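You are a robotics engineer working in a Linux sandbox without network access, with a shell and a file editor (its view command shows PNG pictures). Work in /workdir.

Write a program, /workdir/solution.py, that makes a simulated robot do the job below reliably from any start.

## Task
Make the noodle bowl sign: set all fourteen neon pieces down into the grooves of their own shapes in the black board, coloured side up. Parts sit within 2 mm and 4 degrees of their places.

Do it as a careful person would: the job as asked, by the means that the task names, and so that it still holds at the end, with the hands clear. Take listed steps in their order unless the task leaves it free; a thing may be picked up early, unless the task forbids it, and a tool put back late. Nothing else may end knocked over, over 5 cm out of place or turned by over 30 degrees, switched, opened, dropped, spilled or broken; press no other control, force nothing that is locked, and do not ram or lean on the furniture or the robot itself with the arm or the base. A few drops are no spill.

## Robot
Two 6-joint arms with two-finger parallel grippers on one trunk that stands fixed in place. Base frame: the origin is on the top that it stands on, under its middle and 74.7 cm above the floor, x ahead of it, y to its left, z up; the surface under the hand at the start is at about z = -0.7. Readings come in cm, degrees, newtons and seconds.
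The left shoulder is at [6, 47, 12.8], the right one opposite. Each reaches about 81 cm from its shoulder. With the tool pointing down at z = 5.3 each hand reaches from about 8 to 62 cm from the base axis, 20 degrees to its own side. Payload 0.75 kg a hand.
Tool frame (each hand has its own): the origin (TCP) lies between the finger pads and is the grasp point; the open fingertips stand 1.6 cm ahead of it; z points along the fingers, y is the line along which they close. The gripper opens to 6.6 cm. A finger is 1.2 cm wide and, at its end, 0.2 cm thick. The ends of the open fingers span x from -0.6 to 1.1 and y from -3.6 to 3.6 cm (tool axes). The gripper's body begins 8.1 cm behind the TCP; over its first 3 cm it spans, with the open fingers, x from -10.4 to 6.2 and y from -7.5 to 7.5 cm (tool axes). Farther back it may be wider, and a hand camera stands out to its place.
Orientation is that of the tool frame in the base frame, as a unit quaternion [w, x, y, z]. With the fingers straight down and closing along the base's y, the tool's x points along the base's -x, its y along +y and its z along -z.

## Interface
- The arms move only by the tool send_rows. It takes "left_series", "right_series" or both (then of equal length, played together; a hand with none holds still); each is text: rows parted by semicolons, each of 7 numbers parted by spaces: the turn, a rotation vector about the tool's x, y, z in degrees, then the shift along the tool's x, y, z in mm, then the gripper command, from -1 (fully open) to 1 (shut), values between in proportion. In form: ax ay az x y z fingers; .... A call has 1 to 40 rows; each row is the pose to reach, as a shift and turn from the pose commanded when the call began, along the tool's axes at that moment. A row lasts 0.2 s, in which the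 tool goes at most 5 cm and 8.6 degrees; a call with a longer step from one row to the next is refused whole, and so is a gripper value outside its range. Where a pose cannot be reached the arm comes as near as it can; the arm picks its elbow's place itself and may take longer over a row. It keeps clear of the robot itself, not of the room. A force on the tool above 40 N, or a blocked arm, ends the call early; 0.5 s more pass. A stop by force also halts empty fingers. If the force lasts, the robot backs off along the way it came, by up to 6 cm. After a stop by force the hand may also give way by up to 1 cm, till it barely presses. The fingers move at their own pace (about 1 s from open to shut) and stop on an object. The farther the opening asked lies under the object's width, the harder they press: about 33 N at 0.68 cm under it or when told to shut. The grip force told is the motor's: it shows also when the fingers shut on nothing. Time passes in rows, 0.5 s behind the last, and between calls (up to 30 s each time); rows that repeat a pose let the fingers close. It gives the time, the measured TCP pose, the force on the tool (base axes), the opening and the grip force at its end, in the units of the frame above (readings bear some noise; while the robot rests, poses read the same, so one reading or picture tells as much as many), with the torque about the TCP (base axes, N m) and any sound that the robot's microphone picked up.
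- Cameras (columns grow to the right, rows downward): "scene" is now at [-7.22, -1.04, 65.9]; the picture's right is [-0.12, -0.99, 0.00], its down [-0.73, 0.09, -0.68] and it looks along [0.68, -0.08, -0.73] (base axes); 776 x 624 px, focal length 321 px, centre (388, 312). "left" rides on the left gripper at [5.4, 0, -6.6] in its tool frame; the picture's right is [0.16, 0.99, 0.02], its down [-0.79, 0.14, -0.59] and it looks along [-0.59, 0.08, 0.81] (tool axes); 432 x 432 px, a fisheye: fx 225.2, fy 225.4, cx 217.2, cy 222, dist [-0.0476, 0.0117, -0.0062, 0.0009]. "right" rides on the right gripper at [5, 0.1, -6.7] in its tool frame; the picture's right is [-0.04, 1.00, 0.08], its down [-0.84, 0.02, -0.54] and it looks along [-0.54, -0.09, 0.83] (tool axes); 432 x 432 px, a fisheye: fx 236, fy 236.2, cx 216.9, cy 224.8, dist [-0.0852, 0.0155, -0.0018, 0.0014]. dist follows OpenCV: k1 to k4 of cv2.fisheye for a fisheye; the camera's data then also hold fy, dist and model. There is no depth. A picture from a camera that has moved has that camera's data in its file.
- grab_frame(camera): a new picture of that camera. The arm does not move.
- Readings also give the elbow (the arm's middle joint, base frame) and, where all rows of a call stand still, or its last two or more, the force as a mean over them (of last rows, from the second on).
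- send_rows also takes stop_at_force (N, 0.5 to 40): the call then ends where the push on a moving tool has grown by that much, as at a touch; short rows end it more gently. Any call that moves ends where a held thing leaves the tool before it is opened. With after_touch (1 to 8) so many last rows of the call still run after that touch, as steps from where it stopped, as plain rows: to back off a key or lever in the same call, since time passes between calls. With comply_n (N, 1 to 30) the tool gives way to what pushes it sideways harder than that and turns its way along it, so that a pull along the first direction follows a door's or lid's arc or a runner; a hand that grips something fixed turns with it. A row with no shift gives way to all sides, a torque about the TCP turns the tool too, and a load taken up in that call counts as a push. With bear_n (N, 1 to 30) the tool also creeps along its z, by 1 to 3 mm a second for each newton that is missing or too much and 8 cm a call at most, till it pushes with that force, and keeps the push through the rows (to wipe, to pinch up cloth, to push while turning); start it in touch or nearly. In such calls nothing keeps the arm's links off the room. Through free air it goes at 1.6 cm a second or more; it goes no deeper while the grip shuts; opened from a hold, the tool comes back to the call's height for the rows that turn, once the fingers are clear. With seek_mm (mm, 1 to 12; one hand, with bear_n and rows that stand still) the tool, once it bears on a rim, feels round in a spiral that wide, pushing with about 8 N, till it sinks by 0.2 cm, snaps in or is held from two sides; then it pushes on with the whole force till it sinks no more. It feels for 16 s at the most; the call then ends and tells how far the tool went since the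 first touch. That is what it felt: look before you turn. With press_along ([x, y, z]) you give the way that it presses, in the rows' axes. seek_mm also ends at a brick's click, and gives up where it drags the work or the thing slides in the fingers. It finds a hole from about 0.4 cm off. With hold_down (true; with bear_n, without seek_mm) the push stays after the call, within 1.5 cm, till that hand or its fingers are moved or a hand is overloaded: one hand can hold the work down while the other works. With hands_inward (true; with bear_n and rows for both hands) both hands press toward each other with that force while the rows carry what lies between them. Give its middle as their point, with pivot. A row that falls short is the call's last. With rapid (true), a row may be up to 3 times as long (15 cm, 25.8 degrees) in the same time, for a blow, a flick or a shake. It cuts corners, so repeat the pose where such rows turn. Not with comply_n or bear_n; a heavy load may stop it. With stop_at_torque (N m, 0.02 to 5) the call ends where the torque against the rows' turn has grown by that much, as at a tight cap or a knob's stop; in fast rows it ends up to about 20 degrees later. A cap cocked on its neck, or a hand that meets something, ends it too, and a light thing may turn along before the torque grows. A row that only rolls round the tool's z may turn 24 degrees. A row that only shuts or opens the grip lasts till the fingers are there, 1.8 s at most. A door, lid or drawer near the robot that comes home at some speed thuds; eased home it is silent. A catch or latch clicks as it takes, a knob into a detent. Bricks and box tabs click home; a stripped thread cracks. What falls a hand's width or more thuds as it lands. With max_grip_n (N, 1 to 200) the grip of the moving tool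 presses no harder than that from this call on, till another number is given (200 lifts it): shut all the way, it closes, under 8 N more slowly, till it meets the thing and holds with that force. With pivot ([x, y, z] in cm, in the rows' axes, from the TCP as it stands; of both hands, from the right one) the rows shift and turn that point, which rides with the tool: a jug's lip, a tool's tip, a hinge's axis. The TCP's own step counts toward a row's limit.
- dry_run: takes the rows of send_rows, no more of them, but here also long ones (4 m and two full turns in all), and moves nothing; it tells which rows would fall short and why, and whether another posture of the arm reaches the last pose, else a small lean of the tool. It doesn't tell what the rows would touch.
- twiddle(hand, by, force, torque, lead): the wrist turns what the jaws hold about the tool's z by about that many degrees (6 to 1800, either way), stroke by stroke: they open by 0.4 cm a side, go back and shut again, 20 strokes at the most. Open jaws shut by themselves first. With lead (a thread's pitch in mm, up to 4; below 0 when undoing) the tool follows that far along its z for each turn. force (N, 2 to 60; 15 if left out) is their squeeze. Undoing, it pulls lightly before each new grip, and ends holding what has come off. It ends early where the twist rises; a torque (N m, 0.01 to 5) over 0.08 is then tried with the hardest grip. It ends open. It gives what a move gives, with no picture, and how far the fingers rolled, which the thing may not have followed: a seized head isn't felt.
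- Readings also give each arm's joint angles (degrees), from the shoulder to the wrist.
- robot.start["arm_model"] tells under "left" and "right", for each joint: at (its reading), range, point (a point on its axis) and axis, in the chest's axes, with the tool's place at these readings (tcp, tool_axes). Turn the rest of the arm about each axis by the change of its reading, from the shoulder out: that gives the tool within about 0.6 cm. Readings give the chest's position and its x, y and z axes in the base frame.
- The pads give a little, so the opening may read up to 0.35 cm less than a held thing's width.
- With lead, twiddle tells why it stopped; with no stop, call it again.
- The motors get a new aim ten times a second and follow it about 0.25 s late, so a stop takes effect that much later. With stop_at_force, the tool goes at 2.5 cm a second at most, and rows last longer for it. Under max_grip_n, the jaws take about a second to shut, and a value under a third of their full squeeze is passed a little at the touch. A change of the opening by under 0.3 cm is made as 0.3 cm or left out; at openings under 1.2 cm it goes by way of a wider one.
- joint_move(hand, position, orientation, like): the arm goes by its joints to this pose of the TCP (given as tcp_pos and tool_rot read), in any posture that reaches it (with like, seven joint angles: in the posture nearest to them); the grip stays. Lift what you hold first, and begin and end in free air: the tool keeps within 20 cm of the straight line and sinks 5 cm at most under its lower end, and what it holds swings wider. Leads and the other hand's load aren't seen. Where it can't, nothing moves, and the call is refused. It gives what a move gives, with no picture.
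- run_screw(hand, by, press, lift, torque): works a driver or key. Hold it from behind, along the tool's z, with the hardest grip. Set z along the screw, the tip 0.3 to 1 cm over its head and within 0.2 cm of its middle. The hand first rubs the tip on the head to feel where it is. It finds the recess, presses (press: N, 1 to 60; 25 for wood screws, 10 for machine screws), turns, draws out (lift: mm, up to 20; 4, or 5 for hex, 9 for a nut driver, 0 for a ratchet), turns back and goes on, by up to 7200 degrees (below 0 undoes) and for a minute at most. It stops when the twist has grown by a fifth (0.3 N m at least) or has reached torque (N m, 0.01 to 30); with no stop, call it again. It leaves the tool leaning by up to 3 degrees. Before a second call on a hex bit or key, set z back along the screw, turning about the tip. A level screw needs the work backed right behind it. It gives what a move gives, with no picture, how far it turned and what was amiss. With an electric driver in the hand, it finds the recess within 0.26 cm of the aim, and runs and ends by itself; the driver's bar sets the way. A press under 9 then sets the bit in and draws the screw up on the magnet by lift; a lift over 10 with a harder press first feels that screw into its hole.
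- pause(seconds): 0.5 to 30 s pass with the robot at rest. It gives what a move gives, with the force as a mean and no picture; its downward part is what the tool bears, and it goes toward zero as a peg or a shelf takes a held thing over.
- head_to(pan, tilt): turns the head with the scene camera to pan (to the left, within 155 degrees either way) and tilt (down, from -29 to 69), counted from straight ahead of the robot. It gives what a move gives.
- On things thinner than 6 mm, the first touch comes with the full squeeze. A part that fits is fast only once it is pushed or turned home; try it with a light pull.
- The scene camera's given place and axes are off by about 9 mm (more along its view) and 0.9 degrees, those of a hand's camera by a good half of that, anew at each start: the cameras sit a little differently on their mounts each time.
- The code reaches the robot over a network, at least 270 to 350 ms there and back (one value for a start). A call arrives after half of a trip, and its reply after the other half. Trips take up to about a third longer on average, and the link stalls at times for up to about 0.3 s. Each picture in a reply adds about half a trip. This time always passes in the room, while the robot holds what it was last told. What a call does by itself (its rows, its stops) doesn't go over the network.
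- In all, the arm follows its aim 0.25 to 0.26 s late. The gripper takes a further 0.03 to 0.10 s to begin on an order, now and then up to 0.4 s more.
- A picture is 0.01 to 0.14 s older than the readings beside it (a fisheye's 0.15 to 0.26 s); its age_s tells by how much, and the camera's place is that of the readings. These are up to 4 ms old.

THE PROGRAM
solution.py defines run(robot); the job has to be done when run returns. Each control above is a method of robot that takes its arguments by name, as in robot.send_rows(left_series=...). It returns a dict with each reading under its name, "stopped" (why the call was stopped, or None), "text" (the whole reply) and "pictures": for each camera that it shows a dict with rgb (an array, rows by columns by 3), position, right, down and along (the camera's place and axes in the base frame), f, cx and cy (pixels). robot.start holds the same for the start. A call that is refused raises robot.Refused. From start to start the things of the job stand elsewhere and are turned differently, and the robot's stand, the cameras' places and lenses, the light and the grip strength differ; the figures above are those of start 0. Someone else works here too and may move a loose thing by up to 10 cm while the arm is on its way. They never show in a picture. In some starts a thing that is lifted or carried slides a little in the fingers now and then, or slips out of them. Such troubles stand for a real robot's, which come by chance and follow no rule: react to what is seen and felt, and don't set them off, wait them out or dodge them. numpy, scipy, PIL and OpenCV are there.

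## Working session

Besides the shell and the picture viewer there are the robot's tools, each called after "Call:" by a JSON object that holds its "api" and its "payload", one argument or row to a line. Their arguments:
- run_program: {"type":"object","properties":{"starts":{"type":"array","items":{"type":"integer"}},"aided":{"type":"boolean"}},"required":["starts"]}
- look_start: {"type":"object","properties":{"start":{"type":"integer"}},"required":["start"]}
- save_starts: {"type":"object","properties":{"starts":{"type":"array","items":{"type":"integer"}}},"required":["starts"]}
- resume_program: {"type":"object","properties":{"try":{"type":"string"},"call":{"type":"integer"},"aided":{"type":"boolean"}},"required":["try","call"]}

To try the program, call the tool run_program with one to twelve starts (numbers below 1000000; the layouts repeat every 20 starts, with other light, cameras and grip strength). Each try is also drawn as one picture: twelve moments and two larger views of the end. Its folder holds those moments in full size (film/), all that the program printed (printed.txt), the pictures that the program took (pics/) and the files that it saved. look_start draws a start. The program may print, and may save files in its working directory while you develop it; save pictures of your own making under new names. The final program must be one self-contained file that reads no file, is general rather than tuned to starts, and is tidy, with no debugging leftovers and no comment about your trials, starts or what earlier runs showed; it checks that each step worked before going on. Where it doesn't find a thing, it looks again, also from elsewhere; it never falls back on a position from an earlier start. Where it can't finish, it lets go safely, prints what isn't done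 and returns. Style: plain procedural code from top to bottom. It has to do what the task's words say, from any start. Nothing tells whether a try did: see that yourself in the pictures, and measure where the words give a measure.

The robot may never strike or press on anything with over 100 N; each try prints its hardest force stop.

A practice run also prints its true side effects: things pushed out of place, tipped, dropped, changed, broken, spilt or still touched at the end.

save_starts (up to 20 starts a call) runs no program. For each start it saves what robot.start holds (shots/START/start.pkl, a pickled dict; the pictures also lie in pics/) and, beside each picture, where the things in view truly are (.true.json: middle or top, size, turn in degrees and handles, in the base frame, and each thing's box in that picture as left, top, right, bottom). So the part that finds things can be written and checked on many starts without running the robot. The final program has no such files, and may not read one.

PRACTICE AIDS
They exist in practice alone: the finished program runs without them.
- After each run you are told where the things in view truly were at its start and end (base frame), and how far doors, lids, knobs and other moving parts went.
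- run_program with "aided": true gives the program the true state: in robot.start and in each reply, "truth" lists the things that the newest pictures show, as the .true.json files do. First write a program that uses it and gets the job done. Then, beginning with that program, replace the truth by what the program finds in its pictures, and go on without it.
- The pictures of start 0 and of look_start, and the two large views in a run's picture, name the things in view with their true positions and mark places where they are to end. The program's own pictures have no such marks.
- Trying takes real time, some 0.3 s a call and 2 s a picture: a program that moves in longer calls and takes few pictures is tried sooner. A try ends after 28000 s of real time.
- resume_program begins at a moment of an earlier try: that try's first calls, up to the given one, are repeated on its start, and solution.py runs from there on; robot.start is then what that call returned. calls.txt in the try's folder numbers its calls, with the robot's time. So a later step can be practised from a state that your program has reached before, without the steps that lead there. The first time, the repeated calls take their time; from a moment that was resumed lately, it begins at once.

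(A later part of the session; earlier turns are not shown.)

```bash
cd /workdir && cat src/c_pieces.py src/d_arm.py
```

```text
# ---------------------------------------------------------------- the pieces in pictures

# colour: (hue, its tolerance, least saturation)
COLOURS = {"red": (4, 19, 0.32), "orange": (25, 18, 0.32), "yellow": (55, 22, 0.28),
           "green": (135, 45, 0.2), "blue": (220, 30, 0.28), "pink": (-47, 46, 0.15)}


def ramp(values, middle, width):
    return np.clip((values - middle) / width + 0.5, 0, 1)


def balance(rgb, white):
    """Pixels freed of the camera's colour cast, so that the groove floors read 1 and burnt-out spots stay white."""
    return np.stack([np.interp(rgb[..., k], (0, min(white[k], 245), 255), (0, 1, 280 / white.min()))
                     for k in range(3)], -1).astype(np.float32)


def likeness(balanced, colour):
    """How well white-balanced pixels could be of this colour in some light, from 0 to 1."""
    hue, saturation, value = cv2.split(cv2.cvtColor(np.maximum(balanced, 1e-3), cv2.COLOR_RGB2HSV))
    if colour == "white":
        return ramp(saturation, 0.25, -0.1) * ramp(value, 0.4, 0.2)
    middle, tolerance, palest = COLOURS[colour]
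    return (ramp(abs((hue - middle + 180) % 360 - 180), tolerance, -8) * ramp(saturation, palest, 0.12)
            * ramp(value, 0.18, 0.1))


def purity(balanced, colour):
    """What sets a piece off from its surroundings, whatever the light: its depth of colour, or its whiteness."""
    if colour == "white":
        return 0.5 * np.log(np.maximum(balanced.min(-1), 0) + 0.1)
    tint = balanced @ np.cos((COLOURS[colour][0] - np.array([0, 120, 240], np.float32)) * DEG)
    return tint / (balanced.max(-1) + 0.2)


def measure_piece(view, shape, where, reach):
    points, along, face, other = shape["edges"].transpose(1, 0, 2)
    sight = (inv(where) @ view["pose"])[:3, 3] - points
    outline = (sight * face).sum(1) * (sight * other).sum(1) < 0
    pixels, normals, gain = project_edges(view, where, points[outline], along[outline], (face + other)[outline])
    usable = is_set(view["free"], pixels) & ~is_set(silhouette(view, shape["blocks"], where), pixels + 2.5 * normals)
    if not usable.any():
        return np.zeros((0, 3)), np.zeros((0, 3)), np.zeros(0)
    cuts = cross_cuts(view["rgb"], pixels[usable], normals[usable], reach)
    balanced = balance(cuts, view["white"])
    pure, like = purity(balanced, shape["colour"]), likeness(balanced, shape["colour"])
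    change = (cuts[:, 3:-5] - cuts[:, 5:-3]) / view["white"]
    if shape["colour"] == "white":
        slope = change[..., 2]
    else:
        slope, pure = change.std(2), pure * (0.6 + 0.4 * like)
    merit = (pure[:, 2:-6] - pure[:, 6:-2]) * np.maximum(like[:, :-8], like[:, 2:-6])
    return points[outline][usable], gain[usable], locate_steps(slope, merit, reach, 0.025)


def fit_piece(views, shape, start, sigma, reaches, pivot=(0, 0, 1)):
    return fit_pose(start, lambda where, reach: [measure_piece(view, shape, where, reach) for view in views],
                    sigma, reaches, pivot)


def colour_map(view, colour):
    """For every pixel, how much it looks like a narrow thing of this colour."""
    if colour not in view["maps"]:
        balanced = balance(view["rgb"], view["white"])
        size = 2 * int(1.3 * view["focal"][0] / max(view["pose"][2, 3] - 1, 6)) + 1
        ridges = cv2.morphologyEx(purity(balanced, colour), cv2.MORPH_TOPHAT, np.ones((size, size), np.uint8))
        view["maps"][colour] = likeness(balanced, colour) * ramp(ridges, 0.14, 0.18)
    return view["maps"][colour]


def judge(view, shape, where):
    """How much of a piece at this pose would be in view, and how much of that shows its colour."""
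    pixels = pixels_of(view, apply(where, at_height(shape["spine"], 1.35 * shape["scale"])))
    seen = is_set(view["free"], pixels)
    if not seen.any():
        return 0.0, 0.0
    return seen.mean(), (sample(colour_map(view, shape["colour"]), pixels[seen]) > 0.3).mean()


def runs_on(view, shape, where):
    """Whether the colour goes on past an end of a straight bar, as it does on a part of something longer."""
    beyond = np.outer((-1, 1), shape["radius"] + np.array([0.3, 0.6, 0.9]))[..., None] * [1, 0, 0]
    pixels = pixels_of(view, apply(where, at_height(beyond, 1.2)))
    return ((sample(colour_map(view, shape["colour"]), pixels) > 0.3) & is_set(view["free"], pixels)).all(1).any()


def on_board(points, scale, margin=0.0):
    return (abs(np.asarray(points)[..., :2]) < BOARD_HALF * scale - margin).all(-1)


def level_at(points, scale):
    """The height at which loose pieces rest: the board's top or a tray's floor."""
    return np.where(on_board(points, scale), 0, TRAY_FLOOR - BOARD_THICKNESS * scale)


def match_piece(view, shape):
    """Likely resting poses of a piece below the camera, best first."""
    step, scale, (x, y, height) = 0.3, shape["scale"], view["pose"][:3, 3]
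    half = int(shape["radius"] / step) + 5
    ticks = np.arange(-1.1 * height, 1.1 * height, step)
    grid = np.stack(np.meshgrid(x + ticks, y + ticks), -1)
    pixels = pixels_of(view, at_height(grid, level_at(grid, scale) + 1.3 * scale))
    like = sample(colour_map(view, shape["colour"]), pixels)
    evidence = ((like - 0.3) * is_set(view["free"], pixels)).astype(np.float32)
    evidence = cv2.copyMakeBorder(evidence, half, half, half, half, cv2.BORDER_CONSTANT)
    full_turn, matches = np.pi * (1 if shape["half_turn"] else 2), []
    for yaw in np.arange(0, full_turn, min(0.6 / shape["radius"], 10 * DEG)):
        drawn = apply(flat(0, 0, 0, yaw), shape["blocks"])[..., :2] / step + half
        body = fill_hulls((2 * half + 1, 2 * half + 1), drawn)
        pattern = (1.5 * body - 0.5 * grow(body, 3)).astype(np.float32) / body.sum()
        _, score, _, cell = cv2.minMaxLoc(cv2.matchTemplate(evidence, pattern.astype(np.float32), cv2.TM_CCORR))
        spot = grid[cell[1], cell[0]]
        matches.append((score, flat(*spot, level_at(spot, scale), yaw)))
    return [where for score, where in sorted(matches, key=lambda match: -match[0])[:4] if score > 0.25]


def confirm_piece(views, shape, where):
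    """The fit of a resting piece near this pose, or None if the pictures do not bear it out.

    Only a pair of views can tell its height and lean."""
    rise, lean = (0.6, 8 * DEG) if len(views) > 1 else (0.1, 0.5 * DEG)
    fit = fit_piece(views, shape, where, (0.6, 0.6, rise, lean, lean, 8 * DEG), (14, 10, 8, 6, 4, 3, 2, 2))
    fit["seen"], filled = np.mean([judge(view, shape, fit["pose"]) for view in views], axis=0)
    floor = -(GROOVE_DEPTH if on_board(where[:3, 3], shape["scale"], 1) else BOARD_THICKNESS) * shape["scale"]
    fit["filled"] = filled; LAST[:] = [fit]  #dev
    if fit["seen"] < 0.4 or filled < 0.8 or fit["share"] < 0.62 or fit["pose"][2, 3] < floor - 0.5:
        return None
    return None if shape["straight"] and all(runs_on(view, shape, fit["pose"]) for view in views) else fit

# ---------------------------------------------------------------- the arms' geometry

UPPER_ARM = np.array([5.96, 0, 30.0])
FOREARM = 30.0
HAND_LENGTH = 19.97
ELBOW_SET = np.arctan2(UPPER_ARM[0], UPPER_ARM[2])
JOINT_LOW = np.array([-120, -85, 25, -120, 15, -166]) * DEG
JOINT_HIGH = np.array([120, 66, 170, 120, 118, 166]) * DEG
WIDE_OPEN = 6.6
# How far each joint gives per N cm.
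GIVE = 1 / np.array([10000, 30000, 38000, 3000, 14000, 3000])
# Expected errors of an arm's model: its base, its joints' zeros, its camera's mount, the droop of its wrist.
MODEL_SIGMA = np.array([2.0] * 3 + [3 * DEG] * 3 + [2 * DEG] * 3 + [6 * DEG] * 3
                       + [0.5] * 3 + [1 * DEG] * 3 + [0.4 * DEG])


def shoulder_of(side):
    return np.array([6, -47 * side, 12.8])


def forward(side, joints):
    """Tool poses in the base frame for joint angles; side is -1 for the left arm and 1 for the right."""
    waist, lift, elbow, roll, bend, twist = np.moveaxis(joints, -1, 0)
    upper = spin(2, side * waist) @ spin(1, lift)
    fore = upper @ spin(1, elbow)
    result = np.tile(np.eye(4), waist.shape + (1, 1))
    result[..., :3, :3] = fore @ spin(2, side * roll) @ spin(1, bend) @ spin(2, side * twist)
    result[..., :3, 3] = shoulder_of(side) + upper @ UPPER_ARM + FOREARM * fore[..., 2] + HAND_LENGTH * result[..., :3, 2]
    return result


def backward(side, tool):
    """Joint angles for tool poses in the base frame; beyond its reach the arm is stretched out."""
    wrist = tool[..., :3, 3] - HAND_LENGTH * tool[..., :3, 2] - shoulder_of(side)
    upper = norm(UPPER_ARM)
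    crook = np.arccos(np.clip(((wrist ** 2).sum(-1) - upper ** 2 - FOREARM ** 2) / (2 * upper * FOREARM), -1, 1))
    waist = np.arctan2(wrist[..., 1], wrist[..., 0])
    slant = (np.arctan2(norm(wrist[..., :2], axis=-1), wrist[..., 2])
             - np.arctan2(FOREARM * np.sin(crook), upper + FOREARM * np.cos(crook)))
    hand = np.swapaxes(spin(2, waist) @ spin(1, slant + crook), -1, -2) @ tool[..., :3, :3]
    return np.stack([side * waist, slant - ELBOW_SET, crook + ELBOW_SET,
                     side * np.arctan2(hand[..., 1, 2], hand[..., 0, 2]), np.arccos(np.clip(hand[..., 2, 2], -1, 1)),
                     side * np.arctan2(hand[..., 2, 1], -hand[..., 2, 0])], -1)


def tool_at(arm, joints):
    """Where the tool truly is at these joint readings."""
    true = joints + arm["model"][6:12]
    true[..., 4] += arm["model"][18] * np.sin(joints[..., [1, 2, 4]].sum(-1))
    return arm["base"] @ from_six(arm["model"][:6]) @ forward(arm["side"], true)


def joints_for(arm, tool):
    """The joint readings at which the tool truly has this pose."""
    joints = backward(arm["side"], inv(arm["base"] @ from_six(arm["model"][:6])) @ tool) - arm["model"][6:12]
    joints[..., 4] -= arm["model"][18] * np.sin(joints[..., [1, 2, 4]].sum(-1))
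    return joints


def tool_of(arm):
    return tool_at(arm, arm["joints"])


def mount_of(arm):
    return from_six(arm["model"][12:18]) @ arm["mount"]


def room_of(joints):
    """How much nearer the gripper could come to the arm's own base; it gets nearer if it leans away from it."""
    tool = forward(1, joints)
    outward = tool[..., :2, 3] - shoulder_of(1)[:2]
    lean = (tool[..., :2, 2] * unit(outward)).sum(-1)
    return norm(outward, axis=-1) - 18.8 - np.maximum(7 * lean, 18 * lean)


def slack_of(joints):
    """How far the arm is from the nearest of its limits, as an angle."""
    return np.minimum(np.minimum(joints - JOINT_LOW, JOINT_HIGH - joints).min(-1), 8 * DEG * room_of(joints))


def lags_at(joints):
    """How far each joint droops from its command under the arm's weight, and how far friction lets it trail."""
    upper, fore, hand = np.sin([joints[1] + ELBOW_SET, joints[1] + joints[2], joints[1] + joints[2] + joints[4]])
    droop = [0, 0.79 * upper + 0.75 * fore + 0.22 * hand, 0.55 * fore + 0.16 * hand, 0, 0.4 * hand, 0]
    return np.array(droop) * DEG, np.array([0.22, 0.49 + 0.42 * max(upper, 0), 0.45, 0.18, 0.12, 0.4]) * DEG


def pointing_down(position, yaw, tilt=0.0):
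    """A tool pose whose camera side faces the given way; a positive tilt raises the camera."""
    return pose(spin(2, yaw) @ spin(0, np.pi) @ spin(1, tilt), position)


def finger_blocks(width):
    """The fingers as they show in pictures: convex blocks in the tool's frame."""
    sections = [(1.5, -0.15, 0.9, 0.2), (-3.0, -0.75, 2.1, 1.4), (-4.2, -1.2, 2.4, 3.3), (-8.0, -1.5, 2.6, 3.3)]
    rings = [[(x, width / 2 + y, z) for x in (back, front) for y in (0, thick)] for z, back, front, thick in sections]
    blocks = np.array([a + b for a, b in zip(rings, rings[1:])])
    return np.vstack([blocks, blocks * [1, -1, 1]])

# ---------------------------------------------------------------- moving


def told_tool(reply, hand):
    w, x, y, z = reply[hand + "_tool_rot"]
    return pose(Rotation.from_quat([x, y, z, w]).as_matrix(), reply[hand + "_tcp_pos"])


def take_readings(arm, reply):
    arm["joints"] = backward(arm["side"], told_tool(reply, arm["hand"]))
    arm["width"] = reply[arm["hand"] + "_gripper_width"]


def make_arm(robot, hand):
    tool = told_tool(robot.start, hand)
    arm = {"robot": robot, "hand": hand, "side": 1 if hand == "right" else -1, "base": np.eye(4),
           "model": np.zeros(len(MODEL_SIGMA)), "mount": inv(tool) @ make_view(robot.start["pictures"][hand])["told"],
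           "command": tool, "adrift": True, "lead": np.zeros(6), "opening": WIDE_OPEN, "parked": False,
           "sightings": [], "white": None}
    take_readings(arm, robot.start)
    return arm


def restate_command(arm):
    """Rows count from the commanded pose. After a stop that is only roughly known, so it is set anew in free air."""
    if arm["adrift"]:
        x, y, z, w = Rotation.from_matrix(arm["command"][:3, :3]).as_quat().tolist()
        try:
            take_readings(arm, arm["robot"].joint_move(
                hand=arm["hand"], position=arm["command"][:3, 3].tolist(), orientation=[w, x, y, z],
                like=np.insert(arm["joints"] / DEG, 2, 0).tolist()))
        except arm["robot"].Refused:
            return
        arm["adrift"] = False


def between(start, end, step, swing=5 * DEG):
    """Poses from start (left out) to end, at most a step and a swing apart."""
    turn = to_six(inv(start) @ end)[3:]
    count = 1 + int(max(norm(end[:3, 3] - start[:3, 3]) / step, norm(turn) / swing))
    return [pose(start[:3, :3] @ Rotation.from_rotvec(turn * share).as_matrix(),
                 start[:3, 3] + share * (end[:3, 3] - start[:3, 3])) for share in np.arange(1, count + 1) / count]


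def send(arm, commands, openings=None):
    """Play these joint commands, as a rule one a row. Tells whether they ran to their end."""
    openings = np.broadcast_to(arm["opening"] if openings is None else openings, len(commands))
    rows = []
    for goal, opening in zip(forward(arm["side"], np.array(commands)), openings):
        rows += [(step, opening) for step in between(rows[-1][0] if rows else arm["command"], goal, 4.5, 8 * DEG)]
    for first in range(0, len(rows), 40):
        series = []
        for step, opening in rows[first:first + 40]:
            six = to_six(inv(arm["command"]) @ step)
            values = (*six[3:] / DEG, *six[:3] * 10, 1 - 2 * opening / WIDE_OPEN)
            series.append(" ".join(f"{value:.3f}" for value in values))
        reply = arm["robot"].send_rows(**{arm["hand"] + "_series": ";".join(series)})
        take_readings(arm, reply)
        arm["command"], arm["opening"] = step, opening
        if reply["stopped"] or "out of reach" in reply["text"]:
            arm["command"] = forward(arm["side"], arm["joints"] - lags_at(arm["joints"])[0])
            arm["adrift"], arm["lead"] = True, np.zeros(6)
            return False
    return True


def set_fingers(arm, opening):
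    return send(arm, [backward(arm["side"], arm["command"])] * 3, opening)


def follow(arm, path, openings=None, pushes=0.0):
    """Move the tool through these true poses, leading each joint by its droop, by most of its friction
    and by what it gives under a downward push in N."""
    commands, before = [], arm["joints"]
    for joints, push in zip(joints_for(arm, np.array(path)), np.broadcast_to(pushes, len(path))):
        levers = (forward(arm["side"], joints)[2, 3] - forward(arm["side"], joints + 1e-4 * np.eye(6))[:, 2, 3]) / 1e-4
        droop, friction = lags_at(joints)
        arm["lead"] = 0.8 * friction * np.clip((joints - before) / (0.03 * DEG), -1, 1)
        commands.append(joints - droop + arm["lead"] + push * levers * GIVE)
        before = joints
    return send(arm, commands, openings)


def miss_of(arm, target, radius=5.0):
    """How far points within a radius of the tool are from where the target would have them."""
    six = to_six(inv(target) @ tool_of(arm))
    return max(norm(six[:3]), radius * norm(six[3:]))


def settle(arm, target, tries):
    """Nudge the joints through their friction toward the target. Tells whether the tool has got there."""
    wanted = joints_for(arm, target)
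    droop, friction = lags_at(wanted)
    for _ in range(tries):
        if miss_of(arm, target) < 0.12:
            break
        error = wanted - arm["joints"]
        lead = np.where(error * arm["lead"] > 0, arm["lead"] + 0.8 * error, 0.8 * friction * np.sign(error))
        lead = np.clip(lead, -friction - 0.6 * DEG, friction + 0.6 * DEG)
        arm["lead"] = lead * (abs(error) * (50, 50, 35, 20, 20, 5) > 0.04)
        if not send(arm, [wanted - droop + arm["lead"]] * 2):
            return False
    return miss_of(arm, target) < 0.35


def toward_shoulder(arm, position):
    return unit(at_height(apply(arm["base"], shoulder_of(arm["side"])) - position, 0))


def within_reach(arm, target):
    """The target, moved toward or away from the shoulder as far as the arm needs, and kept inside its limits."""
    inward = 0.25 * toward_shoulder(arm, target[:3, 3])
    choices = np.tile(target, (200, 1, 1))
    choices[:, :3, 3] += np.outer(sorted(range(-80, 120), key=abs), inward)
    joints = joints_for(arm, choices)
    nearest = np.argmax((joints[:, 2] > JOINT_LOW[2]) & (room_of(joints) > 0))
    return tool_at(arm, np.clip(joints[nearest], JOINT_LOW, JOINT_HIGH))


def go_straight(arm, target, step):
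    return follow(arm, between(tool_of(arm), target, step))


def fly(arm, path, openings=None):
    """Follow a path that ends in free air, as nearly as the arm can."""
    done = follow(arm, [within_reach(arm, tool) for tool in path], openings)
    if done:
        restate_command(arm)
    return done


def travel(arm, target):
    """Take the empty hand to a pose above the work, by a way that stays well over the pieces, and open it."""
    start, target = tool_of(arm), within_reach(arm, target)
    height = min(10, 4 + 0.4 * miss_of(arm, target, 15))
    up, over = (within_reach(arm, raised(end, max(0, height - end[2, 3]))) for end in (start, target))
    first, last = joints_for(arm, up), joints_for(arm, over)
    fine = tool_at(arm, np.linspace(first, last, 21))
    pace = 20 * to_six(inv(fine[:-1]) @ fine[1:])
    count = 2 + int(max(norm(pace[:, :3], axis=1).max() / 3, norm(pace[:, 3:], axis=1).max() / (7 * DEG)))
    rise = between(start, up, 2)
    rest = [*tool_at(arm, np.linspace(first, last, count)[1:]), *between(over, target, 2), target]
    return fly(arm, rise + rest, [arm["opening"]] * len(rise) + [WIDE_OPEN] * len(rest))

# ---------------------------------------------------------------- calibration


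def hand_view(arm):
    """A new picture of this arm's camera, posed by the arm's model, with the fingers blanked out."""
    view = make_view(arm["robot"].grab_frame(camera=arm["hand"])["pictures"][arm["hand"]])
    arm["joints"] = backward(arm["side"], view["told"] @ inv(arm["mount"]))
    view.update(pose=tool_of(arm) @ mount_of(arm), joints=arm["joints"], white=arm["white"])
    return without(view, [(finger_blocks(arm["width"]), tool_of(arm))], 4 if len(arm["sightings"]) > 5 else 16)


def note_sighting(arm, view, fit, scale):
    """Keep a camera pose that was measured on the board, at scale 1, with weights for how well it is known."""
    spread_of_fit = inv(fit["certainty"] + np.eye(6)) + np.diag(np.repeat([0.03, 0.1 * DEG], 3) ** 2)
    camera = pose(fit["camera"][:3, :3], fit["camera"][:3, 3] / scale)
    arm["sightings"].append((view["joints"], camera, np.linalg.cholesky(inv(spread_of_fit)).T))


def solve_models(arms, scale, scale_sigma):
    """Fit the arms' models to all their sightings. Returns the board's scale."""
    arms = [arm for arm in arms if arm["sightings"]]
    data = [[np.array(part) for part in zip(*arm["sightings"])] for arm in arms]

    def errors(unknowns):
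        parts = []
        for arm, (joints, seen, weights), model in zip(arms, data, unknowns[1:].reshape(len(arms), -1)):
            arm["model"] = model * MODEL_SIGMA
            cameras = tool_at(arm, joints) @ mount_of(arm)
            shifts = cameras[:, :3, 3] - seen[:, :3, 3] * (scale + unknowns[0] * scale_sigma)
            turns = Rotation.from_matrix(cameras[:, :3, :3] @ seen[:, :3, :3].transpose(0, 2, 1)).as_rotvec()
            parts.append(3 * np.arcsinh(np.einsum("nij,nj->ni", weights, np.hstack([shifts, turns])).ravel() / 3))
        return np.concatenate([unknowns, *parts])

    best = least_squares(errors, np.concatenate([[0], *(arm["model"] / MODEL_SIGMA for arm in arms)]), method="lm").x
    errors(best)
    return scale + best[0] * scale_sigma
```

```bash
cd /workdir && cat src/e_plan.py src/f_look.py
```

```text
# ---------------------------------------------------------------- planning

TIP_HEIGHT = 0.85
# The hand's (tilt along the piece, roll across it) as it comes to grip; shutting jaws roll the piece into line.
LEANS = np.array([(0, 0), (12, 0), (24, 0), (30, 0), (35, 0), (-12, 0), (-24, 0), (-32, 0), (0, 18), (0, -18)]) * DEG
GAPS = (0.3, 0.45, 0.65)
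# In the tool's frame: where the pads pinch, and the lowest corners of the gripper's body and camera.
PAD = (0.4, 0, 1.1)
BODY_CORNERS = np.array([(-10.4, -3, -8.1), (-10.4, 3, -8.1), (0, -7.5, -8.1), (0, 7.5, -8.1), (7.5, 0, -6.6)])


def grips_of(shape):
    """Where a piece can be pinched: (frame on its sole with y across the jaws, width)."""
    if shape["kind"] == "accent hook":
        spots = [((-0.52, -0.23), 45 * DEG, 3.3)]
    else:
        spots = []
        for line in KINDS[shape["kind"]][2]:
            nodes, along, _, _ = mitre(line)
            places = [(nodes[0] + 0.45 * along[0], along[0]), (nodes[-1] - 0.45 * along[-1], along[-1])]
            places += [(point, way) for a, b, way in zip(nodes, nodes[1:], along) for point in spread(a, b, 0.3, 0.9)]
            spots += [(point[:2], np.arctan2(way[1], way[0]), 2 * HALF_WIDTH) for point, way in places]
    return [(flat(*np.multiply(spot, shape["scale"]), 0, yaw + flip), width * shape["scale"])
            for spot, yaw, width in spots for flip in (0, np.pi)]


def finger_room(frame, width, points):
    """For each of GAPS, how far the fingers stay from these points when opened by that gap on either side."""
    local = abs(apply(inv(frame), points))
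    middles = width / 2 + np.array(GAPS)[:, None] + 0.22
    beside, across = local[:, 0] - 0.75, abs(local[:, 1] - middles) - 0.22
    return np.hypot(np.maximum(beside, 0), np.maximum(across, 0)).min(1, initial=1.0)


def holds_of(shape):
    """Ways to hold a piece, each with the tool's pose in the piece's frame and a cost."""
    holds = []
    for frame, width in grips_of(shape):
        room = finger_room(frame, width, shape["sole"])
        spine = apply(inv(frame), shape["spine"])
        moment = norm(spine.mean(0)) * len(spine) / 100
        if room.max() < 0.2 or moment > 5:
            continue
        hidden = (spine[:, 0] < 0.5).mean()
        for tilt, roll in LEANS:
            tool = pointing_down((0, 0, 0), 0, tilt)
            pad, *corners = apply(tool, [PAD, (-0.2, 0, 1.5), (1.0, 0, 1.5)])
            tool[:3, 3] = -pad[0], 0, TIP_HEIGHT * shape["scale"] - min(corner[2] for corner in corners)
            cost = 0.6 * moment + 1.5 * hidden ** 2 + (2 if tilt > 0 else 4) * abs(tilt) + 7 * abs(roll)
            holds.append({"frame": frame, "width": width, "room": room, "cost": cost, "holding": frame @ tool,
                          "taking": frame @ tool @ pose(spin(0, roll), PAD) @ inv(pose(position=PAD))})
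    return holds


def is_feasible(arm, tools):
    """Whether the arm reaches these tool poses, with the gripper's body clear of the pieces."""
    lowest = (tools[..., 2, :3] @ BODY_CORNERS.T).min(-1) + tools[..., 2, 3]
    return (slack_of(joints_for(arm, tools)) > -4 * DEG) & (lowest > 1.7)


def cost_at(arm, holds, stage, where, obstacles):
    """For each hold of a piece at this pose: what it costs in reach and finger room, and the best gap."""
    tools = where @ np.array([hold[stage] for hold in holds])
    slack = np.minimum(slack_of(joints_for(arm, tools)), slack_of(joints_for(arm, raised(tools, 4.5))))
    near = obstacles[norm(obstacles - where[:3, 3], axis=1) < 15]
    room = np.array([np.minimum(hold["room"], finger_room(where @ hold["frame"], hold["width"], near))
                     for hold in holds[::len(LEANS)]]).repeat(len(LEANS), axis=0)
    cost = 2 * np.maximum(1 - slack / (20 * DEG), 0) ** 2 + 60 * np.maximum(0.55 - room.max(1), 0) ** 2
    return np.where((slack > 0) & is_feasible(arm, tools), cost, np.inf), np.array(GAPS)[room.argmax(1)]


def others_of(job, piece):
    return [other for other in job["pieces"] if other is not piece and other["pose"] is not None]


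def soles_of(pieces):
    return np.vstack([np.zeros((0, 3)), *(apply(piece["pose"], piece["shape"]["sole"]) for piece in pieces)])


def seats_for(job, piece):
    """The empty grooves of a piece's shape: (index, pose), once for each way round that it fits."""
    taken = [other["groove"] for other in others_of(job, piece)]
    return [(index, seat_of(index, job["scale"]) @ flat(0, 0, 0, turn))
            for index, groove in enumerate(GROOVES) if groove[0] == piece["shape"]["kind"] and index not in taken
            for turn in ((0, np.pi) if piece["shape"]["half_turn"] else (0,))]


def plan_move(job, piece, start, goals):
    """The cheapest way for one arm to take a piece from the start to one of the (groove, pose) goals, or None."""
    holds, obstacles, best = piece["holds"], soles_of(others_of(job, piece)), None
    for arm in job["arms"]:
        picking, pick_gaps = cost_at(arm, holds, "taking", start, obstacles)
        if np.isinf(picking.min()):
            continue
        for groove, goal in goals:
            placing, place_gaps = cost_at(arm, holds, "holding", goal, obstacles)
            costs = picking + placing + [hold["cost"] for hold in holds] + 0.3 * arm["parked"]
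            k = costs.argmin()
            if costs[k] < (best["cost"] if best else np.inf):
                best = {"cost": costs[k], "piece": piece, "arm": arm, "hold": holds[k], "groove": groove, "goal": goal,
                        "pick_opening": holds[k]["width"] + 2 * pick_gaps[k],
                        "place_opening": holds[k]["width"] + 2 * place_gaps[k]}
    return best


def resting_places(job, piece):
    """Poses between the arms at which a piece lies flat on top of the board, clear of the other pieces."""
    shape, others, walls = piece["shape"], cKDTree(soles_of(others_of(job, piece))), cKDTree(job["board"]["points"])
    places = []
    for x in np.arange(20, 48, 2.0):
        for y in np.arange(-10, 11, 4.0):
            for yaw in np.arange(0, 180 if shape["half_turn"] else 360, 30) * DEG:
                where = flat(*apply(job["base"], (x, y, 0))[:2], 0, yaw)
                spine = apply(where, shape["spine"])
                if on_board(spine, job["scale"], 2.0).all() and others.query(spine)[0].min() > 2.0:
                    borne = walls.query(spine)[0] > 0.75
                    places.append((x / 100 - borne.mean() - 0.2 * borne[[0, -1]].mean(), where))
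    return [where for _, where in sorted(places, key=lambda place: place[0])[:16]]


def plan_for(job, piece):
    """The next move of a piece: into a groove, or else to where it can be gripped anew. None if there is none."""
    seats = seats_for(job, piece)
    loose = cKDTree(soles_of([other for other in others_of(job, piece) if other["groove"] is None])[:, :2])
    uncovered = [seat for seat in seats if loose.query(apply(seat[1], piece["shape"]["spine"])[:, :2])[0].min() > 1]
    plans = [plan_move(job, piece, piece["pose"], uncovered)]
    if not plans[0]:
        for place in resting_places(job, piece):
            first = plan_move(job, piece, piece["pose"], [(None, place)])
            second = first and plan_move(job, piece, place, seats)
            plans.append(second and dict(first, cost=first["cost"] + second["cost"]))
    return min(filter(None, plans), key=lambda plan: plan["cost"], default=None)


def urgency_of(job, plan):
    """First clear the board; then come pieces that need room on it to rest, and the hook, which lies hemmed in."""
    shape, resting = plan["piece"]["shape"], plan["groove"] is None
    if on_board(apply(plan["piece"]["pose"], shape["spine"]), job["scale"]).any():
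        return 0, resting, -plan["piece"]["pose"][2, 3]
    return 1, -resting * shape["radius"], shape["kind"] != "accent hook", plan["arm"]["parked"], plan["cost"]

# ---------------------------------------------------------------- getting to know the work

# Views of the board for calibration: (ahead, toward the arm's own side, height, wrist twist, tilt, roll).
CALIBRATION_VIEWS = [(-3, 6, 18, 0, 0, 0), (-10, -6, 13, 50, 15, 10), (6, 10, 11, 100, -15, -10),
                     (-9, 12, 15, 150, 25, 0), (2, -4, 9, 140, 10, -12), (-8, 2, 8, 40, 0, 0),
                     (0, 19, 18, -20, -12, 0), (4, -2, 12, -70, -10, 12), (-10, 8, 10, -115, 0, -12),
                     (5, 3, 13, -155, 28, 5)]
# Rounds of views to search for pieces, first beside the board: (ahead, toward the arm's own side, wrist twist).
SEARCH_ROUNDS = [[(-6, 34, 0), (7, 34, 0)], [(0, 32, 80), (6, 8, 0), (-10, 8, 0)],
                 [(0, 46, 60), (18, 24, 0), (-20, 20, -60), (0, 20, -80)]]


def beside_board(job, arm, ahead, aside, height):
    """A point given from the board's middle, as the robot faces."""
    return at_height(job["base"][:3, :3] @ (ahead, -aside * arm["side"], 0), height)


def facing_pose(arm, position, twist, tilt=0.0):
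    """A downward tool pose; at a twist of zero its camera looks away from the shoulder."""
    inward = toward_shoulder(arm, position)
    return pointing_down(position, np.arctan2(inward[1], inward[0]) + twist, tilt)


def make_way(job, arm):
    """Park the other arm, or both if none is named."""
    for other in job["arms"]:
        if other is arm:
            other["parked"] = False
        elif not other["parked"]:
            spot = apply(other["base"], (30, -58 * other["side"], 22))
            other["parked"] = any(travel(other, facing_pose(other, spot, -other["side"] * other["joints"][5]))
                                  for _ in range(3))


def locate_board(job):
    """Find the board with the scene camera; its size is a first guess, from the table's height."""
    for pan, tilt in ((0, 52), (12, 58), (-12, 46)):
        job["robot"].head_to(pan=pan, tilt=tilt)
        view = make_view(job["robot"].grab_frame(camera="scene")["pictures"]["scene"])
        fit = find_board(view)
        if fit:
            job["scale"] = np.clip((view["told"][2, 3] - 0.8) / fit["camera"][2, 3], 0.88, 1.12)
            for holder in (job, *job["arms"]):
                holder["base"] = pose(fit["camera"][:3, :3], fit["camera"][:3, 3] * job["scale"]) @ inv(view["told"])
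            return True
    return False


def calibrate(job, arm):
    """Fit this arm's model to views of the board from all sides."""
    make_way(job, arm)
    for ahead, aside, height, twist, tilt, roll in CALIBRATION_VIEWS:
        spot = beside_board(job, arm, ahead, aside, height)
        travel(arm, facing_pose(arm, spot, twist * DEG, tilt * DEG) @ pose(spin(0, roll * DEG)))
        view, board = hand_view(arm), build_board(job["scale"])
        fit = find_hand_camera(view, board)
        note("cal", fit and (fit["hits"], round(fit["share"], 2)))  #dev
        if fit:
            if arm["white"] is None:
                arm["white"] = groove_colour(dict(view, pose=fit["camera"]), board)
            note_sighting(arm, view, fit, job["scale"])
            job["scale"] = solve_models(job["arms"], job["scale"], 0.02)
    return len(arm["sightings"]) > 5

# ---------------------------------------------------------------- keeping track of the board and the pieces


def blank_out(view, pieces, margin=2):
    return without(view, [(piece["shape"]["blocks"], piece["pose"]) for piece in pieces], margin)


def fit_sign(job, views):
    """The fit of the sign as far as it is built: the board's rim, its empty grooves and its seated pieces."""
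    known = others_of(job, None)
    boards = [(blank_out(view, known, 7), visible_board_edges(job["board"], view["pose"][:3, 3])) for view in views]
    seated = [(blank_out(view, others_of(job, piece)), piece) for view in views for piece in known
              if piece["groove"] is not None and is_below(view, piece, 1.6)]

    def measure(where, reach):
        parts = [measure_board(view, edges, where, reach) for view, edges in boards]
        for view, piece in seated:
            points, gain, offsets = measure_piece(view, piece["shape"], where @ piece["pose"], reach)
            parts.append((apply(piece["pose"], points[::2]), gain[::2] @ piece["pose"][:3, :3].T, offsets[::2]))
        return parts

    return fit_pose(np.eye(4), measure, (0.25, 0.25, 0.1, 0.2 * DEG, 0.2 * DEG, 1 * DEG), (12, 10, 8, 6, 5, 4),
                    at_height(views[0]["pose"][:3, 3], 0))


def shift_frame(job, slide):
    """The board has slid: give all that does not lie on it in its new frame."""
    back = inv(flat(*slide[:2, 3], 0, yaw_of(slide)))
    for holder in (job, *job["arms"]):
        holder["base"] = back @ holder["base"]
    for piece in others_of(job, None):
        if not on_board(piece["pose"][:3, 3], job["scale"]):
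            piece["pose"] = back @ piece["pose"]


def track_board(job, views):
    """The board lies loose, so follow it in every view of it. False if it is plainly not where it was."""
    fit = fit_sign(job, views)
    note("track", fit["hits"], round(fit["share"], 2), fit["moved"] * [10, 10, 10, 57, 57, 57])  #dev
    if fit["hits"] > 80 and fit["share"] > 0.6:
        shift_frame(job, fit["pose"])
        for view in views:
            view["pose"] = inv(fit["pose"]) @ view["pose"]
    return fit["count"] < 80 or fit["share"] > 0.35


def is_below(view, piece, slant):
    """Whether the camera looks down on a piece, at most this far aside for each cm of its height."""
    return norm((piece["pose"] - view["pose"])[:2, 3]) < slant * view["pose"][2, 3]


def record_piece(job, piece, where):
    """Note a piece's measured pose, and the groove if it lies all the way down in one."""
    ridge = at_height(piece["shape"]["spine"], 1.4 * job["scale"])
    piece.update(pose=where, groove=None, checked=True)
    if lean_of(where) < 6 * DEG and np.ptp(apply(where, ridge)[:, 2]) < 0.3:
        piece["pose"] = flat(*apply(where, (0, 0, 1.4)) - (0, 0, 1.4), yaw_of(where))
    for groove, seat in seats_for(job, piece):
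        off = apply(where, ridge) - apply(seat, ridge)
        if norm(off, axis=1).max() < 2: note("  off", piece["shape"]["kind"], groove, 10 * np.array([norm(off[:, :2], axis=1).max(), off[:, 2].min(), off[:, 2].max()]), round(lean_of(where) / DEG))  #dev
        if norm(off[:, :2], axis=1).max() < 0.28 and off[:, 2].max() < 0.35 and lean_of(where) < 12 * DEG:
            piece.update(pose=seat, groove=groove)


def find_piece(job, views, shape):
    """The best fit of a piece anywhere in a pair of views, or None. Empty grooves are not taken for white pieces."""
    searched = without(views[0], [(job["board"]["blocks"], np.eye(4))], 1) if shape["colour"] == "white" else views[0]
    fits = [confirm_piece(views, shape, where) for where in match_piece(searched, shape)]
    return max((fit for fit in fits if fit and fit["seen"] > 0.75 and fit["share"] > 0.7),
               key=lambda fit: fit["share"] * fit["seen"], default=None)


def update_piece(job, piece, views):
    """Measure a piece anew if it should show in this pair of views; search them for it if it is missing."""
    shape, fit, filled = piece["shape"], None, [0]
    views = [blank_out(view, others_of(job, piece)) for view in views]
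    if piece["pose"] is not None:
        seen, filled = zip(*(judge(view, shape, piece["pose"]) for view in views))
        if min(seen) < 0.6 or not any(is_below(view, piece, 0.9) for view in views):
            return
        fit = confirm_piece(views, shape, piece["pose"])
        keep("piece", views, piece, LAST[0])  #dev
        if not fit: note("UNCONFIRMED", shape["kind"], piece["groove"], np.array(seen), np.array(filled), round(LAST[0]["share"], 2))  #dev
    old = fit  #dev
    fit = fit or find_piece(job, views, shape)
    if fit and not old: note("found", shape["kind"], round(fit["share"], 2), fit["pose"][:3, 3], round(lean_of(fit["pose"]) / DEG)); keep("found", views, piece, fit)  #dev
    if fit:
        record_piece(job, piece, fit["pose"])
    elif max(filled) < 0.8:
        piece.update(pose=None, groove=None, checked=False)


def look(job, arm, tool):
    """Take a picture from either side of this tool pose and bring all that they show up to date."""
    make_way(job, arm)
    aside = 4 * unit(at_height(tool[:3, 1], 0))
    if aside @ toward_shoulder(arm, tool[:3, 3]) < 0:
        aside = -aside
    outer = within_reach(arm, pose(position=-aside) @ tool)
    inner, views = within_reach(arm, pose(position=2 * aside) @ outer), []
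    for spot in (pose(position=-2 * aside) @ inner, inner):
        if not travel(arm, spot):
            return
        views.append(hand_view(arm))
    if on_board(tool[:3, 3], job["scale"]):
        track_board(job, views)
    keep("look", views, None, None)  #dev
    for piece in job["pieces"]:
        update_piece(job, piece, views)


def examine(job, piece, arm, tool):
    """Look at a piece from above, first with the tool turned like this one, then from higher up and turned
    otherwise. Tells whether it was seen; if not, it counts as missing."""
    middle, radius = apply(piece["pose"], piece["shape"]["spine"].mean(0)), piece["shape"]["radius"]
    piece["checked"] = False
    for spot in (pose(tool[:3, :3], at_height(middle, 6 + radius)),
                 facing_pose(arm, at_height(middle, 15 + 0.5 * radius), 0, 10 * DEG)):
        look(job, arm, spot)
        if piece["checked"]:
            return True
    note("LOST", piece["shape"]["kind"])  #dev
    piece.update(pose=None, groove=None)
    return False


def search(job):
    """Look over the trays, the board and around them, till no piece is missing."""
    for spots in SEARCH_ROUNDS:
        for arm in sorted(job["arms"], key=lambda arm: arm["parked"]):
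            for ahead, aside, twist in spots:
                if len(others_of(job, None)) == len(GROOVES):
                    return
                look(job, arm, facing_pose(arm, beside_board(job, arm, ahead, aside, 20), twist * DEG, 8 * DEG))
```

```bash
cd /workdir && cat src/g_job.py devtail.py
```

```text
# ---------------------------------------------------------------- picking and placing

CARRY_HEIGHT = 2.8
MOST_TRIES = 8
MOST_SEARCHES = 5


def is_held(plan):
    return abs(plan["arm"]["width"] + 0.1 - plan["hold"]["width"]) < 0.4


def release(arm, opening):
    """Ease off, part the fingers a little and draw them up."""
    follow(arm, [tool_of(arm)] * 2)
    set_fingers(arm, opening)
    fly(arm, between(tool_of(arm), raised(tool_of(arm), 2.5), 0.6))


def grip(job, plan):
    """Close the fingers on a piece, after a last look at it. Tells whether they hold it."""
    piece, arm, tool = plan["piece"], plan["arm"], plan["hold"]["taking"]
    make_way(job, arm)
    if not travel(arm, raised(piece["pose"] @ tool, 2.6)):
        return False
    view = blank_out(hand_view(arm), others_of(job, piece))
    fit = confirm_piece([view], piece["shape"], piece["pose"])
    seen, filled = judge(view, piece["shape"], piece["pose"])
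    note("close", bool(fit), LAST[0]["hits"], round(LAST[0]["share"], 2), round(seen, 2), round(filled, 2), LAST[0]["moved"] * [10, 10, 10, 57, 57, 57])  #dev
    keep("close", [view], piece, LAST[0])  #dev
    if fit:
        piece["pose"] = fit["pose"]
    elif seen > 0.3 and filled < 0.5 and piece["tries"] % 2:
        return False
    target = piece["pose"] @ tool
    above = raised(target, 1.4)
    if not (set_fingers(arm, plan["pick_opening"]) and go_straight(arm, above, 0.4) and settle(arm, above, 3)
            and go_straight(arm, target, 0.4) and settle(arm, target, 3)):
        note("NOT DOWN", six(inv(target) @ tool_of(arm)))  #dev
        return False
    set_fingers(arm, 0.0)
    note("shut", arm["width"], six(inv(target) @ tool_of(arm)))  #dev
    plan["held"] = pose(position=(inv(tool_of(arm)) @ target)[:3, 3] * [1, 0, 1]) @ inv(plan["hold"]["holding"])
    if not is_held(plan):
        release(arm, plan["pick_opening"])
        return False
    return True


def carry(plan, goal):
    """Lift the held piece, level it and take it to above the goal, turning it the way that the wrist allows."""
    arm, held = plan["arm"], plan["held"]
    start, goal = tool_of(arm) @ held, flat(*goal[:2, 3], CARRY_HEIGHT, yaw_of(goal))
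    clear = raised(start, np.clip(CARRY_HEIGHT - start[2, 3], 0, 1.5))
    level = flat(*start[:2, 3], CARRY_HEIGHT, yaw_of(start))
    first, last = arm["joints"], joints_for(arm, goal @ inv(held))
    rough = arm["side"] * (last[0] - last[5] - first[0] + first[5])
    turn = (yaw_of(goal) - yaw_of(start) - rough + np.pi) % (2 * np.pi) - np.pi + rough
    count = 2 + int(1.3 * max(norm((goal - level)[:3, 3]) / 2.5, abs(turn) / (6 * DEG)))
    shares = np.linspace(0, 1, count + 1)
    shares -= 0.3 * np.sin(2 * np.pi * shares) / (2 * np.pi)
    path = [*between(start, clear, 0.6), *between(clear, level, 0.8), level,
            *(flat(*(level + share * (goal - level))[:3, 3], yaw_of(start) + share * turn) for share in shares), goal]
    return fly(arm, path @ inv(held)) and is_held(plan)


def check_aim(job, plan):
    """See how the piece sits in the fingers and where the board lies below it."""
    piece, arm = plan["piece"], plan["arm"]
    view = hand_view(arm)
    piece["pose"] = tool_of(arm) @ plan["held"]
    fit = fit_piece([view], piece["shape"], piece["pose"], (0.35, 0.15, 0.15, 3 * DEG, 5 * DEG, 2.5 * DEG),
                    (20, 16, 12, 8, 6, 4, 3, 2, 2), apply(inv(plan["held"]), PAD))
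    note("held", fit["hits"], round(fit["share"], 2), fit["moved"] * [10, 10, 10, 57, 57, 57], fit["doubt"] * [10, 10, 10, 57, 57, 57])  #dev
    keep("held", [view], piece, fit)  #dev
    if fit["share"] > 0.6:
        piece["pose"], plan["held"] = fit["pose"], inv(tool_of(arm)) @ fit["pose"]
    return track_board(job, [view])


def rub(plan, middle, radii, push):
    """Move the held piece round a pose in a spiral, swivelling it and bearing down on it.

    Returns how far it has sunk below the board's top, or None if the move was cut short."""
    arm, steps = plan["arm"], np.arange(17)
    swivel = 0.7 / max(5, plan["piece"]["shape"]["radius"])
    path = [middle @ flat(radius * np.cos(k), radius * np.sin(k), 0, swivel * radius * np.sin(1.7 * k))
            for k, radius in zip(steps, np.interp(steps, (0, 2, 13, 16), (0, *radii, 0)))]
    if follow(arm, path @ inv(plan["held"]), pushes=np.interp(steps, (0, 3), (0, push))) and is_held(plan):
        note("WIGGLE" if push < 4 else "press", six(inv(raised(plan["goal"], -plan["goal"][2, 3])) @ tool_of(arm) @ plan["held"]))  #dev
        return -(tool_of(arm) @ plan["held"])[2, 3]
    return None


def work_in(plan, top):
    """Feel for the groove in widening circles, and ease the piece down to its floor."""
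    for radii in ((0.04, 0.17), (0.16, 0.3), (0.26, 0.42)):
        depth = rub(plan, raised(top, -0.15), radii, 3)
        if depth is not None and depth > 0.13:
            here = tool_of(plan["arm"]) @ plan["held"]
            depth = rub(plan, flat(*here[:2, 3], -GROOVE_DEPTH, yaw_of(top)), (0.1, 0.08), 4)
        if depth is None or depth > 0.37:
            return


def put(job, plan):
    """Bring the held piece to its goal and lower it there. Tells whether it has come down on the board."""
    arm, top = plan["arm"], raised(plan["goal"], -plan["goal"][2, 3])
    if not (carry(plan, top) and check_aim(job, plan) and is_feasible(arm, plan["goal"] @ inv(plan["held"]))
            and go_straight(arm, raised(top, 0.7) @ inv(plan["held"]), 0.5) and is_held(plan)):
        return False
    check_aim(job, plan)
    settle(arm, raised(top, 0.25) @ inv(plan["held"]), 2)
    if not is_held(plan):
        return False
    if plan["groove"] is None:
        return follow(arm, [raised(top, height) @ inv(plan["held"]) for height in (0.1, 0, -0.15, -0.15)])
    work_in(plan, top)
    return True


def move_piece(job, plan):
    """Carry out a plan and look at what came of it. A piece that cannot be put at its goal goes back."""
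    piece, arm = plan["piece"], plan["arm"]
    note("=====", piece["shape"]["kind"], arm["hand"], plan["groove"], round(plan["cost"], 1), "tilt", round(np.arcsin(plan["hold"]["taking"][2, 0]) / DEG), round(np.arcsin(plan["hold"]["taking"][2, 1]) / DEG), "lean", round(lean_of(piece["pose"]) / DEG), piece["pose"][:3, 3])  #dev
    for other in job["pieces"]:
        other["checked"] = False
    if not grip(job, plan):
        note("GRIP FAILED")  #dev
        return
    origin, opening = piece["pose"], plan["place_opening"]
    if not put(job, plan) and is_held(plan):
        note("PUT FAILED, back")  #dev
        opening = plan["pick_opening"]
        if carry(plan, origin):
            go_straight(arm, origin @ plan["hold"]["taking"], 0.4)
    piece["pose"] = tool_of(arm) @ plan["held"]
    if arm["width"] > 0.4:
        release(arm, max(opening, arm["width"] + 0.6))
    else:
        print(f"The {piece['shape']['kind']} slipped out of the fingers.")
        piece["pose"] = flat(*piece["pose"][:2, 3], level_at(piece["pose"][:3, 3], job["scale"]), yaw_of(piece["pose"]))
    examine(job, piece, arm, tool_of(arm))
    if piece["groove"] != plan["groove"]:
        note("NOT SEATED")  #dev
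        for hold in piece["holds"]:
            hold["cost"] += 0.5 * (norm(hold["frame"] - plan["hold"]["frame"]) < 1)

# ---------------------------------------------------------------- the job


def make_pieces(scale):
    shapes = sorted((build_shape(groove[0], scale) for groove in GROOVES), key=lambda shape: -len(shape["spine"]))
    return [{"shape": shape, "holds": holds_of(shape), "pose": None, "groove": None, "checked": False, "tries": 0}
            for shape in shapes]


def build_sign(job):
    """Seat piece after piece, till all have been seen in their grooves since anything was last touched."""
    searches, missing_before = 0, 0
    for _ in range(100):
        known = others_of(job, None)
        missing = len(GROOVES) - len(known)
        missing_before = min(missing_before, missing)
        plans = [plan_for(job, piece) for piece in known if piece["groove"] is None and piece["tries"] < MOST_TRIES]
        plan = min(filter(None, plans), key=lambda plan: urgency_of(job, plan), default=None)
        unchecked = [piece for piece in known if not piece["checked"]]
        if searches < MOST_SEARCHES and missing > (missing_before if plan or unchecked else 0):
            note("SEARCH", missing)  #dev
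            search(job)
            searches, missing_before = searches + 1, len(GROOVES) - len(others_of(job, None))
        elif plan:
            piece = plan["piece"]
            piece["tries"] += 1
            if examine(job, piece, plan["arm"], piece["pose"] @ plan["hold"]["taking"]) and piece["groove"] is None:
                plan = plan_for(job, piece)
                if plan:
                    move_piece(job, plan)
        elif unchecked:
            piece = max(unchecked, key=lambda piece: piece["pose"][0, 3])
            spot = piece["pose"][:3, 3]
            arm = min(job["arms"], key=lambda arm: norm(apply(arm["base"], shoulder_of(arm["side"])) - spot))
            note("check", piece["shape"]["kind"])  #dev
            examine(job, piece, arm, facing_pose(arm, spot, 0, 10 * DEG))
        else:
            return


def run(robot):
    job = {"robot": robot, "arms": [make_arm(robot, hand) for hand in ("left", "right")], "pieces": []}
    for arm in job["arms"]:
        restate_command(arm)
    make_way(job, None)
    if locate_board(job) and all(calibrate(job, arm) for arm in job["arms"]):
        job.update(board=build_board(job["scale"]), pieces=make_pieces(job["scale"]))
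        watch(job)  #dev
        build_sign(job)
    else:
        print("The board could not be found and measured.")
    make_way(job, None)
    filled = [piece["groove"] for piece in job["pieces"]]
    empty = [groove[0] for index, groove in enumerate(GROOVES) if index not in filled]
    print("Not done, not seated: " + ", ".join(empty) if empty else "All fourteen pieces are seated.")


# ======== development wrapper
import pickle as _pk, time as _tm, traceback as _tb
np.set_printoptions(linewidth=200, suppress=True, precision=1, floatmode='fixed')
_LOG = open('notes.txt', 'w'); _KEEP = []; _CALLS = []; _JOB = []
def six(T): return to_six(T) * [10, 10, 10, 1 / DEG, 1 / DEG, 1 / DEG]
def note(*a): print(len(_CALLS), *a, file=_LOG, flush=True)
def watch(job):
    _JOB.append(job); note('scale', job['scale'])
    for a in job['arms']: note(a['hand'], a['model'] / np.where(MODEL_SIGMA < .2, DEG, .1))
LAST = []
def keep(tag, views, piece, fit):
    vs = [dict({k: x for k, x in v.items() if k not in ('rgb', 'grey', 'free', 'maps')}, free=np.packbits(v['free'])) for v in views]
    j = _JOB[0]
    _KEEP.append(dict(tag=tag, call=views[-1].get('call'), views=vs, kind=piece and piece['shape']['kind'], scale=j['scale'], pose=piece and piece['pose'], fit=fit, base=j['base'],
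                      others=[(p['shape']['kind'], p['pose'], p['groove']) for p in j['pieces'] if p is not piece]))
_make_view = make_view
def make_view(p): return dict(_make_view(p), call=len(_CALLS))
class _Robot:
    def __init__(s, r): s._r = r; s.start = r.start; s.Refused = r.Refused
    def __getattr__(s, n):
        def f(**kw):
            try: r = getattr(s._r, n)(**kw)
            except s.Refused as e:
                note('REFUSED', n, e); raise
            d = {k: v for k, v in r.items() if k != 'pictures'}
            for c, p in (r.get('pictures') or {}).items(): d['pic'] = dict(p, rgb=cv2.imencode('.png', p['rgb'])[1])
            _CALLS.append((n, kw, d))
            if r.get('stopped'): note('STOPPED', n, r['stopped'])
            if 'out of reach' in r.get('text', ''): note('STOPPED short', r['text'].split('as the arm can:')[1][:90])
            return r
        return f
_run = run
def run(robot):
    t = _tm.time()
    try:
        _run(_Robot(robot))
        if 'truth' in robot.start: _Robot(robot).grab_frame(camera='scene')
    except Exception: note(_tb.format_exc()); print(_tb.format_exc()[-700:])
    arms = [{k: v for k, v in a.items() if k != 'robot'} for j in _JOB for a in j['arms']]
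    _pk.dump((_CALLS, _KEEP, arms), open('log.pkl', 'wb'))
    print('calls', len(_CALLS), 'real', round(_tm.time() - t))
```

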